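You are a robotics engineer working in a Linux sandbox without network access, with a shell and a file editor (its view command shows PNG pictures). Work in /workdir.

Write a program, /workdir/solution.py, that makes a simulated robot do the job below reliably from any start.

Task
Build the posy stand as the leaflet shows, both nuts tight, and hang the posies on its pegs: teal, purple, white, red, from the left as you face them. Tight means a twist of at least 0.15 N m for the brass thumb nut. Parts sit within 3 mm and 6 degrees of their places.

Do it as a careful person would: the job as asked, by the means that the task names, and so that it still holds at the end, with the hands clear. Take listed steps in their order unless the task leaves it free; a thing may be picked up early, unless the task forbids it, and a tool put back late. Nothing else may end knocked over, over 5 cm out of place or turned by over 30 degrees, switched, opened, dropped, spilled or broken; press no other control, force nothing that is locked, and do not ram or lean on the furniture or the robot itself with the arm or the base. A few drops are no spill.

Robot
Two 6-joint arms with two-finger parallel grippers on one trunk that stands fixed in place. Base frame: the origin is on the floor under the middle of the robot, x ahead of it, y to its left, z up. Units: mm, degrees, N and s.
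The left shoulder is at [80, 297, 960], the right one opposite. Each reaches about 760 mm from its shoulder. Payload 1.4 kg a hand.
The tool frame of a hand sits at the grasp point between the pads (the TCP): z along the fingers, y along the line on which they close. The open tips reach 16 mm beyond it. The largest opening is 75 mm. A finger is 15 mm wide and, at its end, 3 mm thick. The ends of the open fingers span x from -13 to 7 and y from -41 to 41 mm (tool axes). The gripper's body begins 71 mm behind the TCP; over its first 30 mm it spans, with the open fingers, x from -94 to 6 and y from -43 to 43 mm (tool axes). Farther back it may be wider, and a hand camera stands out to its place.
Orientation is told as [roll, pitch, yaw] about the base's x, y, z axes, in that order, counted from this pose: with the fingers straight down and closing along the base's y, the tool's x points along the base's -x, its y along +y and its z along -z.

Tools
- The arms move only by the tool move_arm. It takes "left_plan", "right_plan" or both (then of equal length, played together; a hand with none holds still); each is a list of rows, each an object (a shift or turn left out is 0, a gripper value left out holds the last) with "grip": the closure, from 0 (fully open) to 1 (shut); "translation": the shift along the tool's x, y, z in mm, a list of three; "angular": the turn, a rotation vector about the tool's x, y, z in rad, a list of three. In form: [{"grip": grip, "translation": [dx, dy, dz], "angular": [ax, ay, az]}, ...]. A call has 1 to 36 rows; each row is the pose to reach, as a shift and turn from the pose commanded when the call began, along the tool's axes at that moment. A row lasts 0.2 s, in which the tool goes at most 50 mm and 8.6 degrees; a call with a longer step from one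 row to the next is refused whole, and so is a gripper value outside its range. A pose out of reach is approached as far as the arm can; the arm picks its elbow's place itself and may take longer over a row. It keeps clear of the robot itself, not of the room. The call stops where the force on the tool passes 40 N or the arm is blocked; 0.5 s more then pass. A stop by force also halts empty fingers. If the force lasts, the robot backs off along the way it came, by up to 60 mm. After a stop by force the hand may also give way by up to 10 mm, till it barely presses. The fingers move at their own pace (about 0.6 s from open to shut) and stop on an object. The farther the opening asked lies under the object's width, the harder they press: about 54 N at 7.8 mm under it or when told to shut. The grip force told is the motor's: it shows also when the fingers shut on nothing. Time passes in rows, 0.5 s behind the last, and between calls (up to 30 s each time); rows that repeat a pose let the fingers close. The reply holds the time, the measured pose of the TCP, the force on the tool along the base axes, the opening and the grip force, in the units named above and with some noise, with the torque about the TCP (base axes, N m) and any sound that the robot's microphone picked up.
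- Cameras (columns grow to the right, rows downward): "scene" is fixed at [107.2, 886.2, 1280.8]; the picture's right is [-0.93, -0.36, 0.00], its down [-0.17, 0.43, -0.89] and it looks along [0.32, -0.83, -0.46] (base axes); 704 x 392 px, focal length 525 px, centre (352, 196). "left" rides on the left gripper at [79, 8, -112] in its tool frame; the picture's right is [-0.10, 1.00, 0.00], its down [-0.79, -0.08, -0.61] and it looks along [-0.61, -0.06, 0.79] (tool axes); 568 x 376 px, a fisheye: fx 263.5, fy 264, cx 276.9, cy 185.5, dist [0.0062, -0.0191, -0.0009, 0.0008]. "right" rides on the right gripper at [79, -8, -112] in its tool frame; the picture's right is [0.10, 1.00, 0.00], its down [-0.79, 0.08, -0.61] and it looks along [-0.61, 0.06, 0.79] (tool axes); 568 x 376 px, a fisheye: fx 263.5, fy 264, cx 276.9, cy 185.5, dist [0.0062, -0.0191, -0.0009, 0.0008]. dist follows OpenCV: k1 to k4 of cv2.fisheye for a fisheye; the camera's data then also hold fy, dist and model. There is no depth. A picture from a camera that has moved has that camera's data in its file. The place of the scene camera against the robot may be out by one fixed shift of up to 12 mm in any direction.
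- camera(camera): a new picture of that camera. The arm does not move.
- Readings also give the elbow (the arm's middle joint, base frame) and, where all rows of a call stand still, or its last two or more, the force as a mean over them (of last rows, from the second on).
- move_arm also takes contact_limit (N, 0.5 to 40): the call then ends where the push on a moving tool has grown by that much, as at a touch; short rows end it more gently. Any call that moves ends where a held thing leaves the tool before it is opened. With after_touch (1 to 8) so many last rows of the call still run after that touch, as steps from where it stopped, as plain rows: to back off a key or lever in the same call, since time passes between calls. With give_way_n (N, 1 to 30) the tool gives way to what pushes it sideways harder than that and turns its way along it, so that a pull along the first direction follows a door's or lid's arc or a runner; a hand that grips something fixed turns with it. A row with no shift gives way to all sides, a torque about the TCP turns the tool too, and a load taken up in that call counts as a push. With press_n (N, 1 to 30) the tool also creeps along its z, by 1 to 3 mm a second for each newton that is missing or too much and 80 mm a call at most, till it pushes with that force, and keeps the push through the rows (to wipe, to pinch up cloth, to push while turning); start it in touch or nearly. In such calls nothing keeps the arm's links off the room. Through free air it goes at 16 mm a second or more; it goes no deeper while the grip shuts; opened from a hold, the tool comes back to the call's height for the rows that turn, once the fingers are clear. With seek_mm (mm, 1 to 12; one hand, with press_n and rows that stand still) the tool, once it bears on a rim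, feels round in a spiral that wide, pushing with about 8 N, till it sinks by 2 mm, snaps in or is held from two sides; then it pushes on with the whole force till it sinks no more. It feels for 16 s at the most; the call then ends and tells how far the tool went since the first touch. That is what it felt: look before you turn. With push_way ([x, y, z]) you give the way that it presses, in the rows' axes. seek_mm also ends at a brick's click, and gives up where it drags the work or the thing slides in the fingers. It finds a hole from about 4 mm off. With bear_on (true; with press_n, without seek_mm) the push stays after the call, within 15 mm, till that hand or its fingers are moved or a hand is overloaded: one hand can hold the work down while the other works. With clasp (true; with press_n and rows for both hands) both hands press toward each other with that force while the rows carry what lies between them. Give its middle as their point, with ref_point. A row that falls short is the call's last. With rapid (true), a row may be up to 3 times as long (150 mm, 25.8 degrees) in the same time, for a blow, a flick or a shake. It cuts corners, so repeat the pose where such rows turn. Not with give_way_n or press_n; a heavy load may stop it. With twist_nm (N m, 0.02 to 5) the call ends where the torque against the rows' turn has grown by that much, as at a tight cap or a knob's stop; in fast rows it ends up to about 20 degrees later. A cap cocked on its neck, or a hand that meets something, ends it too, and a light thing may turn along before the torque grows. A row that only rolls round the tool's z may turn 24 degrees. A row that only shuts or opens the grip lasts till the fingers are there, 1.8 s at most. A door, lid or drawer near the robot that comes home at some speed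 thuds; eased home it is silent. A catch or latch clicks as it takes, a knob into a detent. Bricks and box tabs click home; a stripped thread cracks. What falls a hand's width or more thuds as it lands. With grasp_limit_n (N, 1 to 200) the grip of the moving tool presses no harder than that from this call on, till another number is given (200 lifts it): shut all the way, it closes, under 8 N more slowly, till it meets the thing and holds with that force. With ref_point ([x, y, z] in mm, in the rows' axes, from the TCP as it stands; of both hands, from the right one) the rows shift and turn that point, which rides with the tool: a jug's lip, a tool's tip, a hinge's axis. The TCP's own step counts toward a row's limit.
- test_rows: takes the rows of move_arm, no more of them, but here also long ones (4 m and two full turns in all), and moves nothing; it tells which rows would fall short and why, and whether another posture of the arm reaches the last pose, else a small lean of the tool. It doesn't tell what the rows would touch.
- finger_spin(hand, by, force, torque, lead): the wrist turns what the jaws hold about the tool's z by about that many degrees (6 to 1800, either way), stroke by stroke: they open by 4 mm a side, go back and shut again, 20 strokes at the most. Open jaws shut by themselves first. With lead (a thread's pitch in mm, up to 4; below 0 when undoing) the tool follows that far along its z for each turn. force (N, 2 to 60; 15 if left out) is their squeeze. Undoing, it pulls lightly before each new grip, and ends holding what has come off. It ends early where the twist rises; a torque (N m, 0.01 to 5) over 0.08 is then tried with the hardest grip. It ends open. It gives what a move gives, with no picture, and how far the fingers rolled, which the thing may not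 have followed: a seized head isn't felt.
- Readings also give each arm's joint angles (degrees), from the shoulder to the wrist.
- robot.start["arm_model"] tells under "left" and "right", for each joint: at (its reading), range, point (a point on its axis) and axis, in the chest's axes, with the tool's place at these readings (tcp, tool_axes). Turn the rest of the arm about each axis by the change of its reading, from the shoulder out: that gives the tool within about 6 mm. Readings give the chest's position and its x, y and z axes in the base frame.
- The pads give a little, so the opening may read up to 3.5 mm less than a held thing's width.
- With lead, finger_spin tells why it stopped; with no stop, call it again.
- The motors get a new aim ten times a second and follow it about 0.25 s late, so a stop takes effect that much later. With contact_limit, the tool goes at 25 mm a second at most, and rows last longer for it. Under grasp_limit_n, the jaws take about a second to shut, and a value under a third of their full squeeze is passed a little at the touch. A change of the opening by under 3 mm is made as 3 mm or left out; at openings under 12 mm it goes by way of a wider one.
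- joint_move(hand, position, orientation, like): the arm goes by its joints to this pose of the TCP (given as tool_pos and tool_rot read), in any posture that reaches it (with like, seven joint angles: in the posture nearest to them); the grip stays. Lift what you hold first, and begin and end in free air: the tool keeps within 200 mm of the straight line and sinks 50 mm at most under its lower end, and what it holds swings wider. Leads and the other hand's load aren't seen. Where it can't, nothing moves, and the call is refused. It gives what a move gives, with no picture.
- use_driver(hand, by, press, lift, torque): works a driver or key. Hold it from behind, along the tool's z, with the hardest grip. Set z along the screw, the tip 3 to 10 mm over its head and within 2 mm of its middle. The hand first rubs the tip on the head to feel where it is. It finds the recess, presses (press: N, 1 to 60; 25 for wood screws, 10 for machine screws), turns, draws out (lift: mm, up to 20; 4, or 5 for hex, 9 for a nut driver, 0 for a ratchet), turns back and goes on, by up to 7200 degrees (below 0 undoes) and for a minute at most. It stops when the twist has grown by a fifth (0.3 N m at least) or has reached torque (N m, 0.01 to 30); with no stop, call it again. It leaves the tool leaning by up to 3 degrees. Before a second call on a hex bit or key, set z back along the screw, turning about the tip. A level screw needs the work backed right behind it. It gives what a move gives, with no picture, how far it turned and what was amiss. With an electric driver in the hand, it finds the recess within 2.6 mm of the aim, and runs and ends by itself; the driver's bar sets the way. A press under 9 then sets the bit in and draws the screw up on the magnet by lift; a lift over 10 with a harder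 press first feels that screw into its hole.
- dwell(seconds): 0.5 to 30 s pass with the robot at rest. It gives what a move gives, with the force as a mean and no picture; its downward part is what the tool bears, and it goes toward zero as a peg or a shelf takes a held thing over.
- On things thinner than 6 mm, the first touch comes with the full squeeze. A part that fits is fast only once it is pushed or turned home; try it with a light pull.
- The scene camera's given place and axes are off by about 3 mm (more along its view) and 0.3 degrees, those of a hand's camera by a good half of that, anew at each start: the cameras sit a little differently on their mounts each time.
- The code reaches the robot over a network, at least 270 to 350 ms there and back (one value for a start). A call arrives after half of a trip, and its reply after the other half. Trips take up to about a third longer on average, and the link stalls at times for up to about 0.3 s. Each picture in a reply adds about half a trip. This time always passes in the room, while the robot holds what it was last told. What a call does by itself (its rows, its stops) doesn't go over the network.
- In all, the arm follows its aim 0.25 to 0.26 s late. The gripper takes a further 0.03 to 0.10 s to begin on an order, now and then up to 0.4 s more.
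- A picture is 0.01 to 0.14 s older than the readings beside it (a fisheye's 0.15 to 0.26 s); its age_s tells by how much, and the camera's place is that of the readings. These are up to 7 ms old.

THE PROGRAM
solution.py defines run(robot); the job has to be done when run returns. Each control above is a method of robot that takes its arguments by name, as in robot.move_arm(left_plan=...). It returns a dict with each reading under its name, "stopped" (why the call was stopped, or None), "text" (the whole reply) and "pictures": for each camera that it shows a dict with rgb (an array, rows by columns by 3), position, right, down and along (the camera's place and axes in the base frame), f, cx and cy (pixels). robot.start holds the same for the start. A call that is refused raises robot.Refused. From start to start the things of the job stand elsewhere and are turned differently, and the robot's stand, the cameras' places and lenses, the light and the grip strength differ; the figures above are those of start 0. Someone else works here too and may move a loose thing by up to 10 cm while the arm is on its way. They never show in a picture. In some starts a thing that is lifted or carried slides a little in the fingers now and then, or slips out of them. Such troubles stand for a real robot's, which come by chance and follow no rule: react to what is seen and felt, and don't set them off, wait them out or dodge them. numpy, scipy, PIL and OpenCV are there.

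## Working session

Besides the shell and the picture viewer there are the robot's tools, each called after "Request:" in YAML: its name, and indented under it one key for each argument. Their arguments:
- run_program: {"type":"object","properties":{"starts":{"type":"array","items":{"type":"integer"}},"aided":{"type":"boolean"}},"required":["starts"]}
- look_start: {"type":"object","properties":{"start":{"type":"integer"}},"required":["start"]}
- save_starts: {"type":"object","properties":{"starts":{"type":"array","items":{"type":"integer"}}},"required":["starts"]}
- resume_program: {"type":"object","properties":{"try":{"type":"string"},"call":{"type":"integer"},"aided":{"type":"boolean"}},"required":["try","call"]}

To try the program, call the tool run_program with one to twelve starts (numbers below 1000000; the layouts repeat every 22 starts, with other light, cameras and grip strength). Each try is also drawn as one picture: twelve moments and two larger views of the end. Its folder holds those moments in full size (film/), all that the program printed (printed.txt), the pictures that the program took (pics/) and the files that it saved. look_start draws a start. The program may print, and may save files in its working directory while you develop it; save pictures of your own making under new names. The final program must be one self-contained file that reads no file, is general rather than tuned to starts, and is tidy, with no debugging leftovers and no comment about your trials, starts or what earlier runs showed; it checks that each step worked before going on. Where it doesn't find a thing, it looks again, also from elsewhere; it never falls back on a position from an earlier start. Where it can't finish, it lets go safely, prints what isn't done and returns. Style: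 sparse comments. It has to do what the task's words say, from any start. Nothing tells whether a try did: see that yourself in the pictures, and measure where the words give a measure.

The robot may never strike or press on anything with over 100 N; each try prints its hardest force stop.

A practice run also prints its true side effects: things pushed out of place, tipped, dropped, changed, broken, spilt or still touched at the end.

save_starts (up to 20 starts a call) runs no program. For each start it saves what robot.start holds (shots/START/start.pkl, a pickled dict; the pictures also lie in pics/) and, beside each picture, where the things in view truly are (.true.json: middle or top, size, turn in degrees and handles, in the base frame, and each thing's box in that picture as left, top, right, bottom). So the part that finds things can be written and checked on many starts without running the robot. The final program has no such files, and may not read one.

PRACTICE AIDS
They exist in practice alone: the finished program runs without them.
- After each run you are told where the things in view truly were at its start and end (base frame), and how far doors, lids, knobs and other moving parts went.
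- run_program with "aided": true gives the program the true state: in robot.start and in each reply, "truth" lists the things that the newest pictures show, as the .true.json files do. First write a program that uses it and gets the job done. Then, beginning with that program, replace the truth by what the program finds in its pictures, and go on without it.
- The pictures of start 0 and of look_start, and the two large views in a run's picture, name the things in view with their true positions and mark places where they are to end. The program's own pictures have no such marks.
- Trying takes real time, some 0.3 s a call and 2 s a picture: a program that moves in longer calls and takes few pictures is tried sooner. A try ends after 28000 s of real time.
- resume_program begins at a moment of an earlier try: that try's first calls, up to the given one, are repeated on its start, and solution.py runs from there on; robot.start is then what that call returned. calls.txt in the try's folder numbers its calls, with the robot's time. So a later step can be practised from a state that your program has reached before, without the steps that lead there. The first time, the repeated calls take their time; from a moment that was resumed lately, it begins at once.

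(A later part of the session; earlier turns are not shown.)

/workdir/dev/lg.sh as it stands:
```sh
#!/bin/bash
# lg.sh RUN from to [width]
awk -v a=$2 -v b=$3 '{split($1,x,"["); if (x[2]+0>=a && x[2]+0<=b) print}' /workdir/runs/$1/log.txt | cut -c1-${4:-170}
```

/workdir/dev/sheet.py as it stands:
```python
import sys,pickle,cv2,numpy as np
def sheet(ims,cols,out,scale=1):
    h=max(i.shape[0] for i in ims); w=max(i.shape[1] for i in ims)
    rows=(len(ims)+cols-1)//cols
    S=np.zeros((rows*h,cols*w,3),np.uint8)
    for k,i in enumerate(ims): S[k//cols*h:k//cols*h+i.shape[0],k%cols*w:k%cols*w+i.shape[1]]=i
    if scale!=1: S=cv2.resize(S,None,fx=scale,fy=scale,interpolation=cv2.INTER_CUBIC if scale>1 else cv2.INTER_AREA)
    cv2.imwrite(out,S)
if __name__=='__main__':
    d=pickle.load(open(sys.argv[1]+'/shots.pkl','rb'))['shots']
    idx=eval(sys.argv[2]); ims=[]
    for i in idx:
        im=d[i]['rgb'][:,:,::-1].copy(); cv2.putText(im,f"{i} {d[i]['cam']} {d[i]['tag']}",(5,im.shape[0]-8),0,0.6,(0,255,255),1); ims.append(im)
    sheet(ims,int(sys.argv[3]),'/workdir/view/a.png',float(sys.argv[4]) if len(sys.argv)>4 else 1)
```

Request:
run_program:
  starts: [220,221,224,226,229,233,234,235,236,237]
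  aided: true

```text
start 220: the program ran to its end; ended at 2457 s after 798 calls; force stops 0; side effects: none; picture: runs/035_start220/film.png
truly, at the start (base frame, mm): stand base middle [591.0, 94.0, 753.0], turned -112.0 degrees; square post middle [564.0, 312.0, 751.0], turned -92.0 degrees; square post middle [567.0, 411.0, 751.0], turned -85.0 degrees; peg rail middle [374.0, 285.0, 751.0], turned 84.0 degrees; teal posy middle [512.0, -221.0, 751.0], turned -103.0 degrees; purple posy middle [355.0, -191.0, 751.0], turned -90.0 degrees; white posy middle [301.0, -83.0, 751.0], turned -87.0 degrees; red posy middle [593.0, -115.0, 751.0], turned -93.0 degrees; brass thumb nut middle [248.0, 217.0, 747.0], turned 11.0 degrees; brass thumb nut middle [333.0, 9.0, 747.0], turned -55.0 degrees; red berry cluster middle [522.0, 567.0, 766.0], turned 169.0 degrees
truly, at the end (base frame, mm): stand base middle [446.0, 64.0, 753.0], turned -90.0 degrees; square post middle [445.0, -71.0, 861.0], turned -92.0 degrees; square post middle [447.0, 199.0, 861.0], turned -93.0 degrees; peg rail middle [428.0, 64.0, 952.0], turned -90.0 degrees; teal posy middle [419.0, 154.0, 894.0], turned -91.0 degrees; purple posy middle [409.0, -115.0, 751.0], turned -92.0 degrees; white posy middle [285.0, 83.0, 751.0], turned 164.0 degrees; red posy middle [593.0, -115.0, 751.0], turned -93.0 degrees; brass thumb nut middle [447.0, 198.0, 970.0], turned 71.0 degrees; brass thumb nut middle [445.0, -71.0, 970.0], turned -124.0 degrees; red berry cluster middle [522.0, 567.0, 766.0], turned 169.0 degrees; teal succulent middle [600.0, 567.0, 765.0], turned -117.0 degrees
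 hang : can't get at the purple
Setback: can't get at the purple
[690 2117] STEP hang purple -30.0
[690 2117] SETBACK in hang : can't get at the purple
Setback: can't get at the purple
[693 2123] STEP hang purple -30.0
[693 2123] SETBACK in hang : can't get at the purple
Setback: can't get at the purple
[696 2129] STEP hang purple -30.0
[696 2129] SETBACK in hang : can't get at the purple
Setback: can't get at the purple
[699 2134] STEP hang purple -30.0
[699 2134] SETBACK in hang : can't get at the purple
Setback: can't get at the purple
[707 2162] STEP hang purple -30.0
[707 2162] SETBACK in hang : can't get at the purple
Setback: can't get at the purple
[714 2184] STEP hang purple -30.0
[714 2184] SETBACK in hang : can't get at the purple
Setback: can't get at the purple
[717 2190] STEP hang purple -30.0
[717 2190] SETBACK in hang : can't get at the purple
Setback: can't get at the purple
[727 2215] STEP hang purple -30.0
[727 2215] SETBACK in hang : can't get at the purple
Setback: can't get at the purple
[730 2222] STEP hang purple -30.0
[730 2222] SETBACK in hang : can't get at the purple
Setback: can't get at the purple
[734 2240] STEP hang purple -30.0
[734 2240] SETBACK in hang : can't get at the purple
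Setback: can't get at the purple
[738 2255] STEP hang purple -30.0
[738 2255] SETBACK in hang : can't get at the purple
Setback: can't get at the purple
[748 2286] STEP hang purple -30.0
[748 2286] SETBACK in hang : can't get at the purple
Setback: can't get at the purple
[751 2293] STEP hang purple -30.0
[751 2293] SETBACK in hang : can't get at the purple
Setback: can't get at the purple
[757 2311] STEP hang purple -30.0
[757 2311] SETBACK in hang : can't get at the purple
Setback: can't get at the purple
[765 2344] STEP hang purple -30.0
[765 2344] SETBACK in hang : can't get at the purple
Setback: can't get at the purple
[777 2390] STEP hang purple -30.0
[777 2390] SETBACK in hang : can't get at the purple
Setback: can't get at the purple
[784 2408] STEP hang purple -30.0
[784 2408] SETBACK in hang : can't get at the purple
Setback: can't get at the purple
[787 2414] STEP hang purple -30.0
[787 2414] SETBACK in hang : can't get at the purple
Setback: can't get at the purple
[797 2448] STEP hang purple -30.0
[797 2448] SETBACK in hang : can't get at the purple
Setback: can't get at the purple
[797 2448] FAILED too many setbacks ["the purple isn't on the stand", "the white isn't on the stand", "the red isn't on the stand"]
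[798 2457] END cpu 214

start 221: the program ran to its end; ended at 1068 s after 346 calls; force stops 0; side effects: none; picture: runs/035_start221/film.png
truly, at the start (base frame, mm): stand base middle [490.0, -48.0, 753.0], turned -78.0 degrees; square post middle [444.0, 153.0, 751.0], turned -86.0 degrees; square post middle [541.0, 263.0, 751.0], turned -70.0 degrees; peg rail middle [315.0, -35.0, 751.0], turned -88.0 degrees; teal posy middle [469.0, -340.0, 751.0], turned -86.0 degrees; purple posy middle [292.0, -374.0, 751.0], turned -100.0 degrees; white posy middle [288.0, -268.0, 751.0], turned -86.0 degrees; red posy middle [508.0, -263.0, 751.0], turned -83.0 degrees; brass thumb nut middle [252.0, -126.0, 747.0], turned -176.0 degrees; brass thumb nut middle [184.0, -80.0, 747.0], turned -174.0 degrees
truly, at the end (base frame, mm): stand base middle [428.0, 41.0, 753.0], turned -85.0 degrees; square post middle [441.0, -94.0, 860.0], turned -175.0 degrees; square post middle [416.0, 175.0, 860.0], turned -175.0 degrees; peg rail middle [412.0, 40.0, 952.0], turned -85.0 degrees; teal posy middle [469.0, -340.0, 751.0], turned -86.0 degrees; purple posy middle [292.0, -374.0, 751.0], turned -100.0 degrees; white posy middle [288.0, -268.0, 751.0], turned -86.0 degrees; red posy middle [508.0, -263.0, 751.0], turned -83.0 degrees; brass thumb nut middle [252.0, -126.0, 747.0], turned -176.0 degrees; brass thumb nut middle [184.0, -80.0, 747.0], turned -174.0 degrees; red berry cluster middle [472.0, 417.0, 766.0], turned 169.0 degrees; teal succulent middle [550.0, 417.0, 765.0], turned -117.0 degrees; cream rose middle [550.0, 493.0, 766.0], turned -154.0 degrees; drilled board middle [550.0, 455.0, 749.0], turned -90.0 degrees; pine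 cone middle [628.0, 493.0, 770.0], turned -80.0 degrees
t get at the nut
[242 668] STEP start_nut nut 1
[242 668] SETBACK in start_nut : can't get at the nut
Setback: can't get at the nut
[251 707] STEP start_nut nut 1
[251 707] SETBACK in start_nut : can't get at the nut
Setback: can't get at the nut
[259 744] STEP start_nut nut 1
[259 744] SETBACK in start_nut : can't get at the nut
Setback: can't get at the nut
[264 766] STEP start_nut nut 1
[264 766] SETBACK in start_nut : can't get at the nut
Setback: can't get at the nut
[268 784] STEP start_nut nut 1
[268 784] SETBACK in start_nut : can't get at the nut
Setback: can't get at the nut
[275 805] STEP start_nut nut 1
[275 805] SETBACK in start_nut : can't get at the nut
Setback: can't get at the nut
[282 856] STEP start_nut nut 1
[282 856] SETBACK in start_nut : can't get at the nut
Setback: can't get at the nut
[285 865] STEP start_nut nut 1
[285 865] SETBACK in start_nut : can't get at the nut
Setback: can't get at the nut
[293 896] STEP start_nut nut 1
[293 896] SETBACK in start_nut : can't get at the nut
Setback: can't get at the nut
[299 912] STEP start_nut nut 1
[299 912] SETBACK in start_nut : can't get at the nut
Setback: can't get at the nut
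[305 933] STEP start_nut nut 1
[305 933] SETBACK in start_nut : can't get at the nut
Setback: can't get at the nut
[311 952] STEP start_nut nut 1
[311 952] SETBACK in start_nut : can't get at the nut
Setback: can't get at the nut
[318 976] STEP start_nut nut 1
[318 976] SETBACK in start_nut : can't get at the nut
Setback: can't get at the nut
[325 996] STEP start_nut nut 1
[325 996] SETBACK in start_nut : can't get at the nut
Setback: can't get at the nut
[328 1007] STEP start_nut nut 1
[328 1007] SETBACK in start_nut : can't get at the nut
Setback: can't get at the nut
[331 1014] STEP start_nut nut 1
[331 1014] SETBACK in start_nut : can't get at the nut
Setback: can't get at the nut
[334 1022] STEP start_nut nut 1
[334 1022] SETBACK in start_nut : can't get at the nut
Setback: can't get at the nut
[337 1029] STEP start_nut nut 1
[337 1029] SETBACK in start_nut : can't get at the nut
Setback: can't get at the nut
[344 1053] STEP start_nut nut 1
[344 1053] SETBACK in start_nut : can't get at the nut
Setback: can't get at the nut
[344 1053] FAILED too many setbacks ["the teal isn't on the stand", "the purple isn't on the stand", "the white isn't on the stand", "the red isn't on the stand", "the nut isn't on the stand", "the nut isn't on the stand", "a nut isn't tight", "a nut isn't tight"]
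[346 1068] END cpu 168

start 224: the program ran to its end; ended at 2295 s after 770 calls; force stops 0; side effects: none; picture: runs/035_start224/film.png
truly, at the start (base frame, mm): stand base middle [557.0, -4.0, 753.0], turned -80.0 degrees; square post middle [498.0, 206.0, 751.0], turned -94.0 degrees; square post middle [545.0, 306.0, 751.0], turned -97.0 degrees; peg rail middle [407.0, 8.0, 751.0], turned -88.0 degrees; teal posy middle [504.0, -319.0, 751.0], turned -97.0 degrees; purple posy middle [300.0, -302.0, 751.0], turned -90.0 degrees; white posy middle [284.0, -224.0, 751.0], turned -86.0 degrees; red posy middle [559.0, -227.0, 751.0], turned -76.0 degrees; brass thumb nut middle [312.0, -12.0, 747.0], turned -15.0 degrees; brass thumb nut middle [242.0, -68.0, 747.0], turned -104.0 degrees
truly, at the end (base frame, mm): stand base middle [433.0, 63.0, 753.0], turned -82.0 degrees; square post middle [453.0, -71.0, 860.0], turned -84.0 degrees; square post middle [414.0, 196.0, 860.0], turned -174.0 degrees; peg rail middle [416.0, 61.0, 952.0], turned -82.0 degrees; teal posy middle [396.0, 149.0, 893.0], turned -87.0 degrees; purple posy middle [406.0, 90.0, 893.0], turned -80.0 degrees; white posy middle [410.0, 30.0, 894.0], turned -83.0 degrees; red posy middle [430.0, -28.0, 891.0], turned -78.0 degrees; brass thumb nut middle [414.0, 196.0, 970.0], turned -116.0 degrees; brass thumb nut middle [453.0, -71.0, 970.0], turned 138.0 degrees; red berry cluster middle [522.0, 467.0, 766.0], turned 169.0 degrees; teal succulent middle [600.0, 467.0, 765.0], turned -117.0 degrees; cream rose middle [600.0, 543.0, 766.0], turned -154.0 degrees; drilled board middle [600.0, 505.0, 749.0], turned -90.0 degrees
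[32 101] STEP plant_post post 1
[85 237] STEP plant_post post -1
[90 248] SETBACK in confirm : the post isn't where it was
Setback: the post isn't where it was
[119 337] STEP plant_post post -1
[165 449] STEP bring_base
[196 562] STEP fit_rail
[240 684] STEP start_nut nut 1
[266 757] STEP tighten nut 1
[413 1246] STEP start_nut nut -1
[439 1325] STEP tighten nut -1
[568 1758] STEP hang teal -90.0
[621 1882] STEP hang purple -30.0
[631 1918] SETBACK in pick : the purple slipped out
Setback: the purple slipped out
[645 1956] STEP hang purple -30.0
[669 2021] STEP hang white 30.0
[711 2124] STEP hang red 90.0
[756 2243] STEP final_check
[768 2283] DONE
[770 2295] END cpu 165

start 226: the program ran to its end; ended at 2037 s after 681 calls; force stops 0; side effects: none; picture: runs/035_start226/film.png
truly, at the start (base frame, mm): stand base middle [614.0, 98.0, 753.0], turned -98.0 degrees; square post middle [558.0, 304.0, 751.0], turned -87.0 degrees; square post middle [560.0, 367.0, 751.0], turned -98.0 degrees; peg rail middle [464.0, 97.0, 751.0], turned -91.0 degrees; teal posy middle [540.0, -235.0, 751.0], turned -87.0 degrees; purple posy middle [374.0, -197.0, 751.0], turned -82.0 degrees; white posy middle [380.0, -117.0, 751.0], turned -86.0 degrees; red posy middle [663.0, -139.0, 751.0], turned -63.0 degrees; brass thumb nut middle [350.0, 94.0, 747.0], turned 57.0 degrees; brass thumb nut middle [327.0, 181.0, 747.0], turned 91.0 degrees
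truly, at the end (base frame, mm): stand base middle [443.0, 91.0, 753.0], turned -87.0 degrees; square post middle [449.0, -44.0, 861.0], turned -89.0 degrees; square post middle [436.0, 225.0, 861.0], turned -89.0 degrees; peg rail middle [425.0, 89.0, 952.0], turned -87.0 degrees; teal posy middle [411.0, 179.0, 894.0], turned -86.0 degrees; purple posy middle [415.0, 119.0, 893.0], turned -88.0 degrees; white posy middle [417.0, 59.0, 894.0], turned -87.0 degrees; red posy middle [425.0, -1.0, 893.0], turned -86.0 degrees; brass thumb nut middle [449.0, -44.0, 970.0], turned 57.0 degrees; brass thumb nut middle [436.0, 224.0, 970.0], turned 45.0 degrees; red berry cluster middle [572.0, 567.0, 766.0], turned 169.0 degrees
[32 98] STEP plant_post post 1
[83 217] STEP plant_post post -1
[121 322] STEP bring_base
[158 431] STEP fit_rail
[207 545] STEP start_nut nut 1
[234 627] STEP tighten nut 1
[379 1097] STEP start_nut nut -1
[405 1178] STEP tighten nut -1
[529 1600] STEP hang teal -90.0
[585 1746] STEP hang purple -30.0
[608 1817] STEP hang white 30.0
[632 1897] STEP hang red 90.0
[676 2018] STEP final_check
[680 2031] DONE
[681 2037] END cpu 133

start 229: the program ran to its end; ended at 457 s after 142 calls; force stops 0; side effects: none; picture: runs/035_start229/film.png
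truly, at the start (base frame, mm): stand base middle [515.0, 105.0, 753.0], turned -98.0 degrees; square post middle [513.0, 319.0, 751.0], turned -85.0 degrees; square post middle [432.0, 405.0, 751.0], turned -80.0 degrees; peg rail middle [327.0, 142.0, 751.0], turned -80.0 degrees; teal posy middle [461.0, -209.0, 751.0], turned -97.0 degrees; purple posy middle [247.0, -214.0, 751.0], turned -102.0 degrees; white posy middle [293.0, -116.0, 751.0], turned -89.0 degrees; red posy middle [458.0, -113.0, 751.0], turned -88.0 degrees; brass thumb nut middle [230.0, 45.0, 747.0], turned 103.0 degrees; brass thumb nut middle [211.0, -45.0, 747.0], turned -104.0 degrees; posy stand leaflet middle [776.0, 207.0, 873.0], turned -98.0 degrees; red berry cluster middle [472.0, 567.0, 766.0], turned 169.0 degrees
truly, at the end (base frame, mm): stand base middle [515.0, 105.0, 753.0], turned -98.0 degrees; square post middle [513.0, 319.0, 751.0], turned -85.0 degrees; square post middle [432.0, 405.0, 751.0], turned -80.0 degrees; peg rail middle [327.0, 142.0, 751.0], turned -80.0 degrees; teal posy middle [461.0, -209.0, 751.0], turned -97.0 degrees; purple posy middle [247.0, -214.0, 751.0], turned -102.0 degrees; white posy middle [293.0, -116.0, 751.0], turned -89.0 degrees; red posy middle [458.0, -113.0, 751.0], turned -88.0 degrees; brass thumb nut middle [230.0, 45.0, 747.0], turned 103.0 degrees; brass thumb nut middle [211.0, -45.0, 747.0], turned -104.0 degrees; red berry cluster middle [472.0, 567.0, 766.0], turned 169.0 degrees; cream rose middle [472.0, 643.0, 766.0], turned 132.0 degrees; teal succulent middle [550.0, 567.0, 765.0], turned -117.0 degrees; drilled board middle [550.0, 605.0, 749.0], turned -90.0 degrees; cream rose middle [550.0, 643.0, 766.0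], turned -154.0 degrees
[141 448] FAILED can't find the rail ["the rail isn't on the stand", "the post isn't on the stand", "the post isn't on the stand", "the teal isn't on the stand", "the purple isn't on the stand", "the white isn't on the stand", "the red isn't on the stand", "the nut isn't on the stand", "the nut isn't on the stand", "a nut isn't tight", "a nut isn't tight"]
[142 457] END cpu 74

start 233: the program ran to its end; ended at 2378 s after 833 calls; force stops 0; side effects: none; picture: runs/035_start233/film.png
truly, at the start (base frame, mm): stand base middle [578.0, 161.0, 753.0], turned -108.0 degrees; square post middle [563.0, 356.0, 751.0], turned -90.0 degrees; square post middle [533.0, 423.0, 751.0], turned -83.0 degrees; peg rail middle [386.0, 203.0, 751.0], turned -94.0 degrees; teal posy middle [511.0, -165.0, 751.0], turned -103.0 degrees; purple posy middle [304.0, -146.0, 751.0], turned -84.0 degrees; white posy middle [294.0, -32.0, 751.0], turned -105.0 degrees; red posy middle [526.0, -73.0, 751.0], turned -93.0 degrees; brass thumb nut middle [312.0, 308.0, 747.0], turned 10.0 degrees; brass thumb nut middle [266.0, 97.0, 747.0], turned 161.0 degrees
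truly, at the end (base frame, mm): stand base middle [450.0, 140.0, 753.0], turned -84.0 degrees; square post middle [436.0, 274.0, 860.0], turned -87.0 degrees; square post middle [464.0, 6.0, 860.0], turned -86.0 degrees; peg rail middle [432.0, 138.0, 952.0], turned -84.0 degrees; teal posy middle [423.0, 227.0, 892.0], turned -84.0 degrees; purple posy middle [420.0, 167.0, 894.0], turned -85.0 degrees; white posy middle [426.0, 107.0, 894.0], turned -77.0 degrees; red posy middle [433.0, 47.0, 893.0], turned -82.0 degrees; brass thumb nut middle [436.0, 274.0, 970.0], turned -103.0 degrees; brass thumb nut middle [464.0, 6.0, 970.0], turned -167.0 degrees; red berry cluster middle [522.0, 617.0, 766.0], turned 169.0 degrees
[32 100] STEP plant_post post 1
[111 264] STEP plant_post post -1
[214 495] SETBACK in insert : the post won't go into its place
Setback: the post won't go into its place
[226 539] STEP plant_post post -1
[231 553] SETBACK in confirm : the post isn't where it was
Setback: the post isn't where it was
[247 608] STEP plant_post post -1
[278 691] STEP bring_base
[307 787] STEP fit_rail
[356 905] STEP start_nut nut 1
[392 1000] STEP tighten nut 1
[531 1454] STEP start_nut nut -1
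[558 1538] STEP tighten nut -1
[684 1954] STEP hang teal -90.0
[727 2073] STEP hang purple -30.0
[751 2139] STEP hang white 30.0
[779 2217] STEP hang red 90.0
[824 2344] STEP final_check
[832 2371] DONE
[833 2378] END cpu 165

start 234: the program ran to its end; ended at 3438 s after 1288 calls; force stops 0; side effects: none; picture: runs/035_start234/film.png
truly, at the start (base frame, mm): stand base middle [544.0, 55.0, 753.0], turned 104.0 degrees; square post middle [511.0, 256.0, 751.0], turned -88.0 degrees; square post middle [552.0, 358.0, 751.0], turned -76.0 degrees; peg rail middle [381.0, 26.0, 751.0], turned -76.0 degrees; teal posy middle [496.0, -247.0, 751.0], turned -80.0 degrees; purple posy middle [241.0, -280.0, 751.0], turned -92.0 degrees; white posy middle [282.0, -190.0, 751.0], turned -87.0 degrees; red posy middle [454.0, -170.0, 751.0], turned -90.0 degrees; brass thumb nut middle [205.0, 136.0, 747.0], turned -51.0 degrees; brass thumb nut middle [208.0, -66.0, 747.0], turned -57.0 degrees
truly, at the end (base frame, mm): stand base middle [450.0, 55.0, 753.0], turned -95.0 degrees; square post middle [462.0, 190.0, 860.0], turned -8.0 degrees; square post middle [438.0, -79.0, 860.0], turned -7.0 degrees; peg rail middle [433.0, 58.0, 952.0], turned -95.0 degrees; teal posy middle [435.0, 148.0, 893.0], turned -95.0 degrees; purple posy middle [430.0, 88.0, 893.0], turned -94.0 degrees; white posy middle [424.0, 28.0, 893.0], turned -86.0 degrees; red posy middle [427.0, -32.0, 891.0], turned -90.0 degrees; brass thumb nut middle [462.0, 190.0, 970.0], turned 106.0 degrees; brass thumb nut middle [438.0, -79.0, 970.0], turned 109.0 degrees; red berry cluster middle [472.0, 517.0, 766.0], turned 169.0 degrees; teal succulent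 middle [550.0, 517.0, 765.0], turned -117.0 degrees; drilled board middle [550.0, 555.0, 749.0], turned -90.0 degrees; cream rose middle [550.0, 593.0, 766.0], turned -154.0 degrees
[32 110] STEP plant_post post -1
[40 130] SETBACK in pick : the post slipped out
Setback: the post slipped out
[43 136] STEP plant_post post -1
[172 387] STEP plant_post post 1
[177 400] SETBACK in confirm : the post isn't where it was
Setback: the post isn't where it was
[210 494] STEP plant_post post 1
[215 506] SETBACK in confirm : the post isn't where it was
Setback: the post isn't where it was
[219 520] STEP plant_post post 1
[224 532] SETBACK in confirm : the post isn't where it was
Setback: the post isn't where it was
[245 603] STEP plant_post post 1
[250 616] SETBACK in confirm : the post isn't where it was
Setback: the post isn't where it was
[270 673] STEP plant_post post 1
[325 806] STEP bring_base
[386 1032] STEP fit_rail
[396 1065] SETBACK in pick : the rail slipped out
Setback: the rail slipped out
[462 1262] STEP fit_rail
[757 1749] STEP start_nut nut 1
[800 1892] STEP tighten nut 1
[939 2341] STEP start_nut nut -1
[985 2503] STEP tighten nut -1
[1129 2970] STEP hang teal -90.0
[1185 3117] STEP hang purple -30.0
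[1211 3196] STEP hang white 30.0
[1237 3272] STEP hang red 90.0
[1283 3411] STEP final_check
[1287 3429] DONE
[1288 3438] END cpu 346

start 235: the program ran to its end; ended at 2276 s after 750 calls; force stops 0; side effects: none; picture: runs/035_start235/film.png
truly, at the start (base frame, mm): stand base middle [554.0, 114.0, 753.0], turned 97.0 degrees; square post middle [519.0, 317.0, 751.0], turned -91.0 degrees; square post middle [594.0, 374.0, 751.0], turned -85.0 degrees; peg rail middle [434.0, 121.0, 751.0], turned -87.0 degrees; teal posy middle [524.0, -215.0, 751.0], turned -77.0 degrees; purple posy middle [302.0, -210.0, 751.0], turned -104.0 degrees; white posy middle [328.0, -111.0, 751.0], turned -105.0 degrees; red posy middle [552.0, -121.0, 751.0], turned -92.0 degrees; brass thumb nut middle [302.0, 39.0, 747.0], turned -51.0 degrees; brass thumb nut middle [226.0, -88.0, 747.0], turned 7.0 degrees; red berry cluster middle [522.0, 567.0, 766.0], turned 169.0 degrees
truly, at the end (base frame, mm): stand base middle [445.0, 87.0, 753.0], turned -87.0 degrees; square post middle [437.0, 221.0, 861.0], turned 92.0 degrees; square post middle [453.0, -47.0, 861.0], turned 91.0 degrees; peg rail middle [429.0, 86.0, 952.0], turned -87.0 degrees; teal posy middle [419.0, 176.0, 893.0], turned -86.0 degrees; purple posy middle [423.0, 116.0, 892.0], turned -86.0 degrees; white posy middle [421.0, 56.0, 894.0], turned -85.0 degrees; red posy middle [423.0, -4.0, 894.0], turned -87.0 degrees; brass thumb nut middle [437.0, 221.0, 970.0], turned -37.0 degrees; brass thumb nut middle [453.0, -47.0, 970.0], turned 86.0 degrees; red berry cluster middle [522.0, 567.0, 766.0], turned 169.0 degrees; teal succulent middle [600.0, 567.0, 765.0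], turned -117.0 degrees
[32 104] STEP plant_post post -1
[73 200] STEP plant_post post 1
[126 338] STEP bring_base
[199 592] STEP fit_rail
[236 686] STEP start_nut nut 1
[263 763] STEP tighten nut 1
[411 1229] STEP start_nut nut -1
[438 1312] STEP tighten nut -1
[589 1768] STEP hang teal -90.0
[641 1926] STEP hang purple -30.0
[668 2003] STEP hang white 30.0
[693 2079] STEP hang red 90.0
[745 2256] STEP final_check
[749 2269] DONE
[750 2276] END cpu 153

start 236: the program ran to its end; ended at 2364 s after 830 calls; force stops 0; side effects: none; picture: runs/035_start236/film.png
truly, at the start (base frame, mm): stand base middle [605.0, 49.0, 753.0], turned -86.0 degrees; square post middle [533.0, 255.0, 751.0], turned -90.0 degrees; square post middle [597.0, 346.0, 751.0], turned -80.0 degrees; peg rail middle [417.0, 49.0, 751.0], turned -97.0 degrees; teal posy middle [552.0, -255.0, 751.0], turned -107.0 degrees; purple posy middle [359.0, -269.0, 751.0], turned -76.0 degrees; white posy middle [356.0, -164.0, 751.0], turned -81.0 degrees; red posy middle [514.0, -167.0, 751.0], turned -90.0 degrees; brass thumb nut middle [329.0, 39.0, 747.0], turned -133.0 degrees; brass thumb nut middle [334.0, -10.0, 747.0], turned 83.0 degrees
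truly, at the end (base frame, mm): stand base middle [454.0, 71.0, 753.0], turned -90.0 degrees; square post middle [455.0, -64.0, 860.0], turned -92.0 degrees; square post middle [454.0, 206.0, 860.0], turned -92.0 degrees; peg rail middle [438.0, 71.0, 952.0], turned -90.0 degrees; teal posy middle [431.0, 161.0, 893.0], turned -88.0 degrees; purple posy middle [434.0, 101.0, 892.0], turned -90.0 degrees; white posy middle [427.0, 41.0, 894.0], turned -89.0 degrees; red posy middle [431.0, -19.0, 893.0], turned -90.0 degrees; brass thumb nut middle [454.0, 206.0, 970.0], turned 150.0 degrees; brass thumb nut middle [455.0, -64.0, 970.0], turned 33.0 degrees; red berry cluster middle [572.0, 517.0, 766.0], turned 169.0 degrees
[32 102] STEP plant_post post 1
[84 219] STEP plant_post post -1
[171 404] STEP bring_base
[182 446] SETBACK in pick : the rail slipped out
Setback: the rail slipped out
[216 547] STEP bring_base
[244 630] STEP fit_rail
[252 655] SETBACK in pick : the rail slipped out
Setback: the rail slipped out
[261 688] STEP fit_rail
[321 803] STEP start_nut nut 1
[349 886] STEP tighten nut 1
[497 1356] STEP start_nut nut -1
[526 1436] STEP tighten nut -1
[656 1877] STEP hang teal -90.0
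[709 2016] STEP hang purple -30.0
[737 2101] STEP hang white 30.0
[778 2206] STEP hang red 90.0
[824 2339] STEP final_check
[828 2354] DONE
[830 2364] END cpu 163

start 237: the program ran to its end; ended at 2351 s after 830 calls; force stops 0; side effects: none; picture: runs/035_start237/film.png
truly, at the start (base frame, mm): stand base middle [667.0, 61.0, 753.0], turned 86.0 degrees; square post middle [578.0, 270.0, 751.0], turned -86.0 degrees; square post middle [620.0, 362.0, 751.0], turned -98.0 degrees; peg rail middle [540.0, 32.0, 751.0], turned -94.0 degrees; teal posy middle [546.0, -245.0, 751.0], turned -86.0 degrees; purple posy middle [360.0, -237.0, 751.0], turned -87.0 degrees; white posy middle [336.0, -115.0, 751.0], turned -83.0 degrees; red posy middle [564.0, -168.0, 751.0], turned -87.0 degrees; brass thumb nut middle [404.0, 175.0, 747.0], turned -145.0 degrees; brass thumb nut middle [363.0, 31.0, 747.0], turned 77.0 degrees
truly, at the end (base frame, mm): stand base middle [447.0, 83.0, 753.0], turned -77.0 degrees; square post middle [417.0, 214.0, 860.0], turned 100.0 degrees; square post middle [476.0, -49.0, 860.0], turned 100.0 degrees; peg rail middle [430.0, 80.0, 952.0], turned -77.0 degrees; teal posy middle [403.0, 166.0, 893.0], turned -76.0 degrees; purple posy middle [416.0, 108.0, 893.0], turned -76.0 degrees; white posy middle [431.0, 49.0, 893.0], turned -77.0 degrees; red posy middle [442.0, -10.0, 893.0], turned -81.0 degrees; brass thumb nut middle [417.0, 214.0, 970.0], turned -109.0 degrees; brass thumb nut middle [476.0, -49.0, 970.0], turned 40.0 degrees; red berry cluster middle [572.0, 517.0, 766.0], turned 169.0 degrees; cream rose middle [572.0, 593.0, 766.0], turned 132.0 degrees
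[32 104] STEP plant_post post -1
[37 115] SETBACK in confirm : the post isn't where it was
Setback: the post isn't where it was
[46 138] STEP plant_post post -1
[187 403] STEP plant_post post 1
[241 539] STEP bring_base
[302 757] STEP fit_rail
[346 879] STEP start_nut nut 1
[371 949] STEP tighten nut 1
[507 1395] STEP start_nut nut -1
[536 1465] STEP tighten nut -1
[653 1864] STEP hang teal -90.0
[699 1988] STEP hang purple -30.0
[724 2060] STEP hang white 30.0
[766 2176] STEP hang red 90.0
[818 2308] STEP final_check
[829 2345] DONE
[830 2351] END cpu 171
```

```bash
cd /workdir/dev; export OMP_NUM_THREADS=1 OPENBLAS_NUM_THREADS=1; ./lg.sh 035_start229 0 75 200 | grep -E 'look|>' | head -50; cat looks.py q3.py q4.py
```

```text
[0 0] > survey
[8 17] look left base+ purple+ white+ nut+ 9.9s
[10 30] look left base+0.77/0.49 purple+0.85/0.80 white+0.98/0.96 nut+ 5.1s
[12 40] look left base+0.66/0.36 post+ teal+ 4.7s
[14 53] look left base+0.60/0.39 purple+0.67/0.72 white+0.90/0.85 nut+0.85/0.82 post+ 2.9s
[16 62] look left base!0.35/0.09 teal!0.59/0.51 purple!0.71/0.73 white!0.79/0.74 nut!0.12/0.33 0.3s
[18 68] look left base+0.77/0.51 post+0.65/0.42 post!0.67/0.21 purple+0.78/0.74 white+0.97/0.96 nut+0.92/0.89 nut!0.14/0.40 2.7s
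[21 80] look right base+0.88/0.79 post+0.93/0.90 post+0.71/0.49 teal+0.79/0.66 white+0.90/0.89 nut!0.46/0.70 red+ 2.1s
[23 85] look right base+0.83/0.69 post+0.95/0.85 post+0.67/0.44 teal+0.66/0.59 red+0.82/0.72 nut!0.16/0.54 1.7s
[25 92] look right base+0.81/0.56 post+0.92/0.87 post+0.72/0.35 teal+0.67/0.62 purple+0.94/0.87 white+0.90/0.84 red+0.80/0.70 nut!0.26/0.60 2.1s
[27 102] look right base+0.89/0.76 post!0.51/0.42 white+0.90/0.84 red+0.85/0.66 nut+0.93/0.88 nut!0.22/0.51 1.6s
[29 109] look right base+0.84/0.64 post+0.82/0.71 post!0.68/0.29 red+0.94/0.93 nut!0.07/0.53 1.3s
[31 116] look right post+0.99/0.98 post+0.67/0.46 teal+0.71/0.59 purple+0.88/0.81 white+0.93/0.88 nut+0.81/0.73 1.4s
[32 123] > inspect
[35 128] look left post!0.61/0.29 red!0.60/0.56 0.3s
[35 128] > inspect
[39 137] look right base+0.84/0.60 post+0.84/0.78 post+0.76/0.50 purple+0.93/0.88 white+0.95/0.90 nut+0.94/0.88 1.3s
[39 137] > inspect
[43 149] look left base+1.00/1.00 post+0.83/0.41 nut!0.30/0.36 1.7s
[43 149] > inspect
[46 157] look left post!0.56/0.17 0.2s
[46 157] > inspect
[50 168] look right base+0.93/0.62 post+0.77/0.72 teal+0.94/0.85 red+0.89/0.77 1.1s
[50 168] > inspect
[54 181] look left nut!0.02/0.14 0.2s
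[54 181] > inspect
[57 188] look left post!0.69/0.23 0.2s
[57 188] > inspect
[61 198] look right base+0.87/0.69 teal+0.83/0.67 purple+0.99/0.98 red+0.87/0.76 1.5s
[61 198] > inspect
[65 209] look left base+0.68/0.41 post+0.80/0.49 nut!0.14/0.45 2.2s
[65 209] > inspect
[68 220] look left base+0.78/0.45 post+0.87/0.66 teal+0.70/0.71 red!0.42/0.49 1.1s
[68 220] > inspect
[72 235] look right base+0.75/0.64 post+0.75/0.83 post!0.57/0.53 teal+0.82/0.68 white+0.95/0.87 red+0.93/0.87 1.3s
[72 235] > inspect
# python3 looks.py RUN "n1 n2:part:zoom ..." cols
from dv import *
import sys
from sheet import sheet
def load(run,n):
    before,name,pic,png=pickle.load(open(f'/workdir/runs/{run}/looks/{n}.pkl','rb')); pic['rgb']=cv2.imdecode(png,1)
    w=pickle.loads(before); arm=getattr(w,name); return w,arm,pic
if __name__=='__main__':
    ims=[]
    for a in sys.argv[2].split():
        n,*z=a.split(':'); w,arm,pic=load(sys.argv[1],n); v=w.view(arm,pic); seen=w.observe(v,arm)
        if z:
            x,y,sc=map(int,z[:3]); im=overlay(w,arm,v,pic['rgb'],sc) if len(z)<4 else cv2.resize(pic['rgb'][:,:,::-1],None,fx=sc,fy=sc,interpolation=cv2.INTER_CUBIC)
            im=np.pad(im,((400,400),(500,500),(0,0)))[y*sc+400-282:y*sc+400+282,x*sc+500-426:x*sc+500+426].copy()
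        else: im=overlay(w,arm,v,pic['rgb'],1.5)
        cv2.putText(im,n+arm.name[0],(5,20),0,0.7,(0,255,255),2); ims.append(im)
    sheet(ims,int(sys.argv[3]) if len(sys.argv)>3 else 2,'/workdir/view/a.png')
from looks import *
run=sys.argv[1]; ims=[]
for n in sys.argv[3].split():
    w,arm,pic=load(run,n); v=w.view(arm,pic); kind=globals()[sys.argv[2]]
    w.measure(v,arm,[p for p in w.parts if p.known])
    cam=arm.camera.pose
    for ch in candidates(v,cam,kind,w.AREA,8):
        for T in ch:
            e,=fit(v,[(kind,inv(cam)@T)],np.diag(scatter((6,6,8),(2,2,4))**2),w.around(arm,[p for p in w.parts if p.kind is kind]),w.rng)
            print(n,place(T).round(),round(yaw_of(T)),e and (round(e.match,2),round(e.firm,2),round(e.share,2),round(e.weight.sum()),posy_colour(v,e.pose) if kind is POSY else ''))
    ims+= [np.uint8(np.clip(v.rgb[:,:,::-1],0,255)),cv2.cvtColor(np.uint8(v.wood*255),cv2.COLOR_GRAY2BGR)]
sheet(ims,2,'/workdir/view/a.png')
# python3 q4.py RUN "n[:raw] ..." partname[index] zoom cols : crops about a part
from looks import *
ims=[]; name=sys.argv[3]; sc=int(sys.argv[4]); W,Hh=(int(v) for v in (sys.argv[6] if len(sys.argv)>6 else '420x330').split('x'))
for a in sys.argv[2].split():
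    n,*z=a.split(':'); w,arm,pic=load(sys.argv[1],n); v=w.view(arm,pic); seen=w.observe(v,arm)
    p,pt=eval(name,dict(vars(w),**globals()))
    x,y=v.project(carry(inv(arm.camera.pose)@p.pose,np.array(pt,float))).astype(int)
    im=overlay(w,arm,v,pic['rgb'],sc) if not z else cv2.resize(pic['rgb'][:,:,::-1],None,fx=sc,fy=sc,interpolation=cv2.INTER_CUBIC)
    im=np.pad(im,((600,600),(600,600),(0,0)))[y*sc+600-Hh//2:y*sc+600+Hh//2,x*sc+600-W//2:x*sc+600+W//2].copy()
    cv2.putText(im,n+arm.name[0],(5,20),0,0.7,(0,255,255),2); ims.append(im)
sheet(ims,int(sys.argv[5]),'/workdir/view/a.png')
```

```bash
cd /workdir/dev; export OMP_NUM_THREADS=1 OPENBLAS_NUM_THREADS=1; python3 looks.py 035_start229 "8 10 14 21" 2
```

```text
(no output)
```

View /workdir/view/a.png

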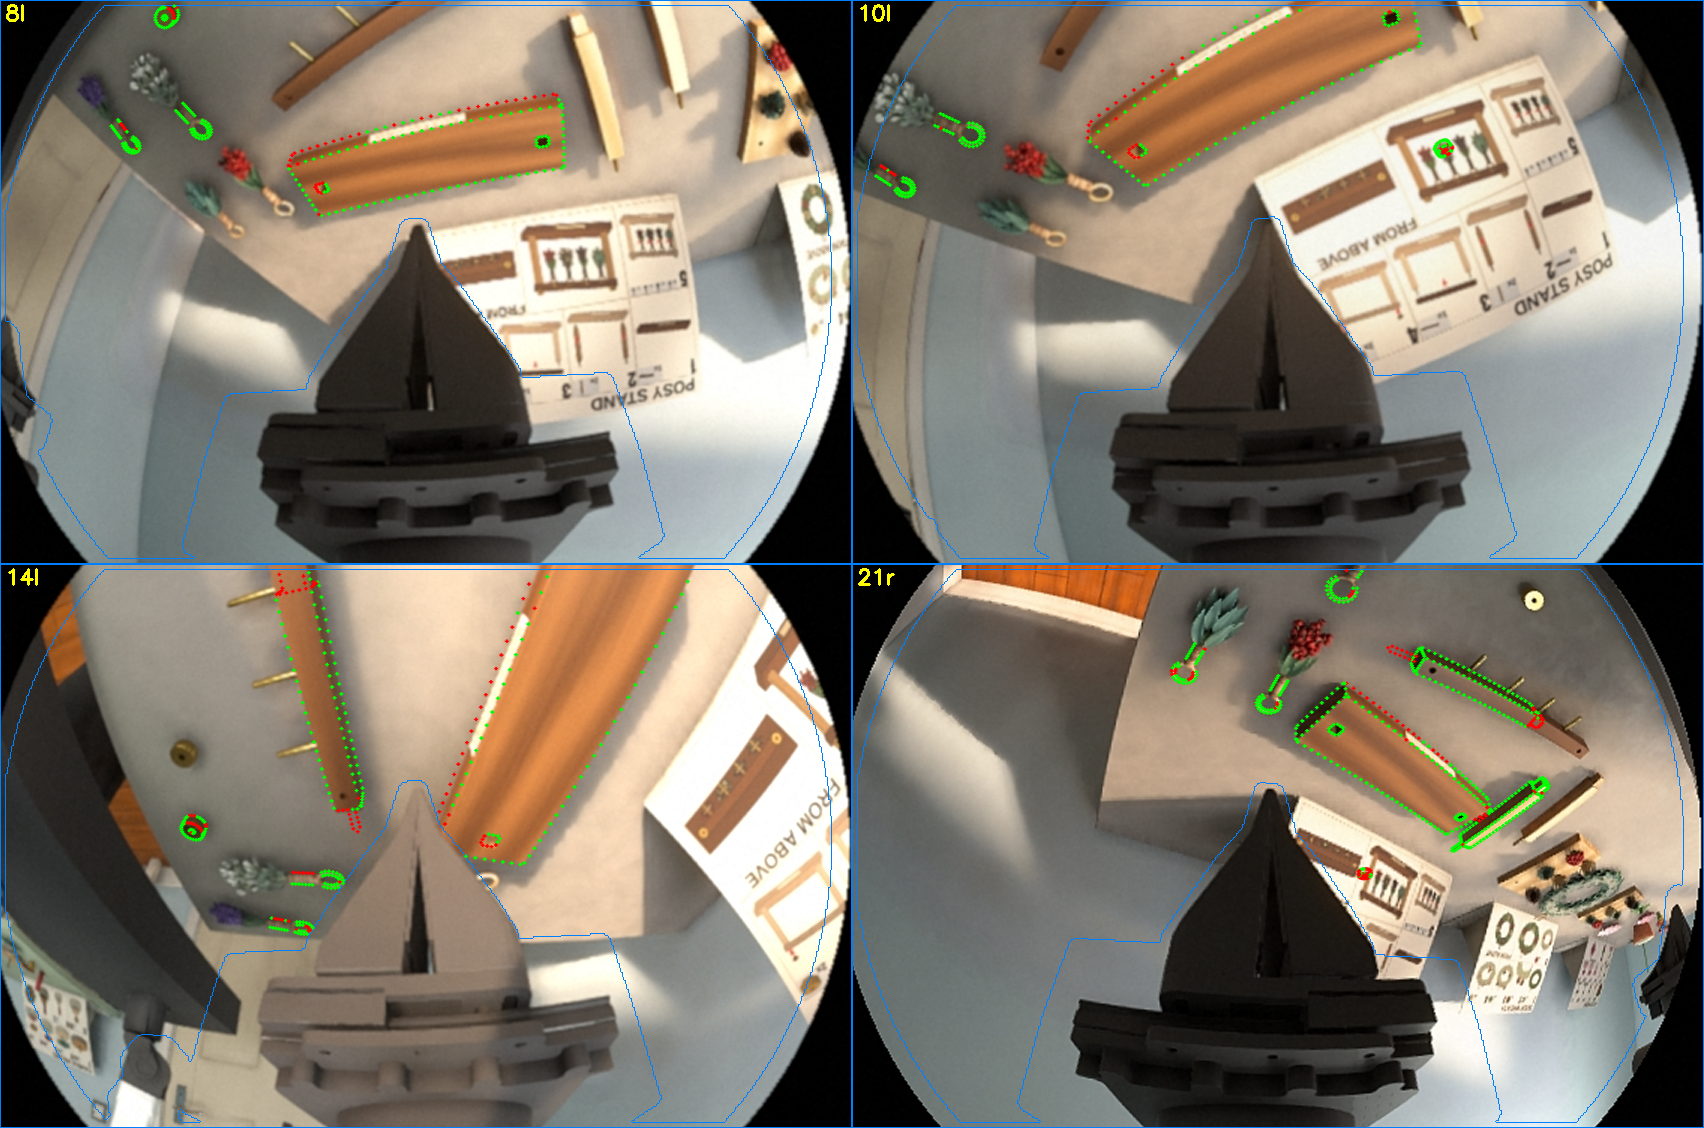

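```bash
cd /workdir/dev; export OMP_NUM_THREADS=1 OPENBLAS_NUM_THREADS=1; grep -v "can't get at\|STEP hang purple" ../runs/035_start220/printed.txt | head -30; grep -v "can't get at\|STEP start_nut" ../runs/035_start221/printed.txt | head; ./lg.sh 035_start220 560 692 150 | grep -E '> (pick|put_down|hang|lay|expect|confirm)|look|SETB' | tail -50; cat top.py | head -40
```

```text
[32 107] STEP plant_post post 1
[79 222] STEP plant_post post -1
[85 239] SETBACK in confirm : the post isn't where it was
Setback: the post isn't where it was
[107 309] STEP plant_post post -1
[157 436] STEP bring_base
[168 473] SETBACK in pick : missed the red
Setback: missed the red
[176 500] STEP bring_base
[185 532] SETBACK in put_down : the rail slipped out
Setback: the rail slipped out
[196 571] STEP bring_base
[227 662] STEP fit_rail
[264 759] STEP start_nut nut 1
[291 843] STEP tighten nut 1
[433 1313] STEP start_nut nut -1
[457 1380] STEP tighten nut -1
[585 1812] STEP hang teal -90.0
[643 1983] SETBACK in hang : the purple slipped out
Setback: the purple slipped out
[797 2448] FAILED too many setbacks ["the purple isn't on the stand", "the white isn't on the stand", "the red isn't on the stand"]
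[798 2457] END cpu 214
[32 102] STEP plant_post post 1
[75 205] STEP plant_post post -1
[153 375] STEP bring_base
[166 427] STEP fit_rail
[344 1053] FAILED too many setbacks ["the teal isn't on the stand", "the purple isn't on the stand", "the white isn't on the stand", "the red isn't on the stand", "the nut isn't on the stand", "the nut isn't on the stand", "a nut isn't tight", "a nut isn't tight"]
[346 1068] END cpu 168
[584 1812] > expect left nut
[585 1812] look left base+0.86/0.76 rail+0.90/0.83 post+1.00/1.00 post+0.82/0.80 purple+0.89/0.87 white+1.00/1.00 red+0.68/0.75 nut+0.75/0.75 nut+0.96
[585 1812] > hang teal -90.0
[585 1812] > pick right teal
[587 1821] > confirm right teal
[588 1821] look right base+0.79/0.57 teal+0.98/0.91 red+0.96/0.88 0.2s
[594 1837] > put_down right
[596 1845] look right base!0.66/0.30 post+1.00/1.00 purple+1.00/1.00 white+0.93/0.89 0.3s
[597 1845] look right base!0.65/0.30 post+0.95/0.95 purple+1.00/1.00 white+1.00/1.00 0.3s
[605 1864] look right base+0.88/0.70 rail+0.69/0.41 post+0.97/0.97 purple+0.97/0.93 white+0.92/0.82 nut+0.95/0.93 teal+0.98/0.91 0.7s
[605 1864] > pick right teal
[607 1875] > confirm right teal
[608 1875] look right base+1.00/1.00 teal+0.93/0.87 white+0.93/0.85 0.3s
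[619 1916] look right rail+0.88/0.70 post+0.92/0.84 post+1.00/1.00 red+0.66/0.66 nut+1.00/1.00 0.2s
[620 1916] look left base+0.82/0.72 rail+0.93/0.90 post+1.00/0.99 post+0.85/0.82 teal+1.00/1.00 purple!0.50/0.60 white+0.96/0.94 nut+0.97/0.97 nut+0.9
[622 1921] look right rail+0.91/0.74 post+0.91/0.80 post+1.00/1.00 red+0.68/0.67 nut+1.00/1.00 0.3s
[623 1921] look left base+1.00/1.00 rail+0.93/0.89 post+1.00/1.00 post+0.91/0.81 teal+0.71/0.67 white+0.93/0.91 nut+0.93/0.93 nut+0.97/0.95 0.2s
[625 1926] look right rail+0.94/0.89 post+0.94/0.81 post+1.00/1.00 red+0.66/0.66 nut+1.00/1.00 0.2s
[626 1926] look left base+1.00/1.00 rail+0.93/0.89 post+0.99/0.97 post+0.87/0.84 teal+0.64/0.64 white+0.95/0.93 nut+0.95/0.95 nut+0.94/0.89 0.3s
[631 1942] > expect right teal
[632 1942] look right base+1.00/1.00 rail+0.91/0.80 post+0.91/0.78 post+1.00/1.00 teal+0.90/0.68 red+0.63/0.63 nut+1.00/1.00 0.4s
[632 1942] > hang purple -30.0
[632 1942] > pick right purple
[635 1958] > confirm right purple
[636 1958] look right base+0.98/0.97 post+0.72/0.33 purple+0.84/0.73 white+0.91/0.86 0.4s
[643 1983] SETBACK in hang : the purple slipped out
[643 1983] > expect rail post post teal nut nut
[648 1998] look left rail+0.85/0.70 post+0.99/0.96 teal+0.93/0.88 red+0.69/0.72 nut+0.96/0.93 1.0s
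[651 2010] look left base+0.98/0.92 rail+0.90/0.76 post+0.96/0.92 teal+0.93/0.80 red+0.74/0.75 0.6s
[654 2015] look left rail+0.81/0.49 post+0.81/0.63 teal+0.80/0.48 nut+0.88/0.83 0.7s
[658 2027] look right base+0.94/0.83 post+0.79/0.81 post+0.94/0.81 white+0.92/0.85 0.7s
[661 2034] look right base+0.91/0.84 post+0.96/0.90 red+0.90/0.86 0.8s
[664 2041] look right base+0.90/0.62 rail+0.97/0.79 post+1.00/1.00 post+0.98/0.94 white+0.92/0.88 nut+0.89/0.80 1.1s
[667 2047] look right white+0.89/0.82 0.8s
[670 2056] look right white+0.96/0.90 red+0.98/0.94 0.9s
[673 2063] look right base+0.62/0.50 post+0.98/0.97 red+0.82/0.83 0.8s
[676 2070] look right base+0.95/0.83 post+1.00/1.00 0.8s
[679 2078] look right base+0.88/0.60 rail+0.99/0.90 post+0.98/0.97 post+0.97/0.94 teal+0.92/0.95 white+0.89/0.84 nut+0.92/0.89 1.1s
[682 2084] look right base+0.68/0.34 post+0.88/0.77 red+0.91/0.89 purple+0.84/0.73 0.8s
[682 2084] > hang purple -30.0
[682 2084] SETBACK in hang : can't get at the purple
[682 2084] > expect rail post post teal nut nut
[686 2099] look right rail+0.89/0.65 post+0.86/0.73 post+1.00/1.00 teal+0.94/0.90 nut+1.00/1.00 nut+0.92/0.89 0.3s
[686 2099] > hang purple -30.0
[686 2099] SETBACK in hang : can't get at the purple
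[686 2099] > expect rail post post teal nut nut
[690 2117] look left rail+0.87/0.69 post+0.91/0.86 post+0.98/0.95 teal+0.87/0.65 nut+0.92/0.85 nut+0.92/0.88 0.3s
[690 2117] > hang purple -30.0
[690 2117] SETBACK in hang : can't get at the purple
[690 2117] > expect rail post post teal nut nut
from dv import *
COL={'teal':(160,160,0),'purple':(200,0,160),'white':(120,120,120),'red':(0,0,255),'nut':(0,170,220),'post':(0,170,220),'rail':(20,60,120),'base':(20,60,120)}
def top(job,extra=(),title='',sc=2.4):
    im=np.full((int(700/sc),int(1000/sc),3),255,np.uint8); P=lambda p:np.int32(np.c_[(550-p[:,1])/sc,(780-p[:,0])/sc])
    for x in (160,400,600): cv2.polylines(im,[P(np.array([[x,-600],[x,800]]))],False,(220,220,220))
    cv2.polylines(im,[P(np.array([[0,0],[900,0]]))],False,(220,220,220))
    def poly(T,b,c,t=1): cv2.polylines(im,[cv2.convexHull(P(carry(T,corners(b))))],True,c,t)
    if job.ground is not None:
        for g in np.reshape(job.ground,(-1,2,2)): poly(np.eye(4),np.c_[g,[0,0]],(0,200,0))
    for T,b in extra: poly(T,b,(255,210,210))
    for p in job.world.parts:
        for b in p.kind.boxes: poly(p.pose,b,COL[p.name])
    poly(job.world.base.pose,box((-40,-46,0),(40,-44,0)),(0,0,0),2)
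    cv2.putText(im,title,(3,14),0,0.45,(0,0,0)); cv2.rectangle(im,(0,0),(im.shape[1]-1,im.shape[0]-1),(0,0,0))
    return im
```

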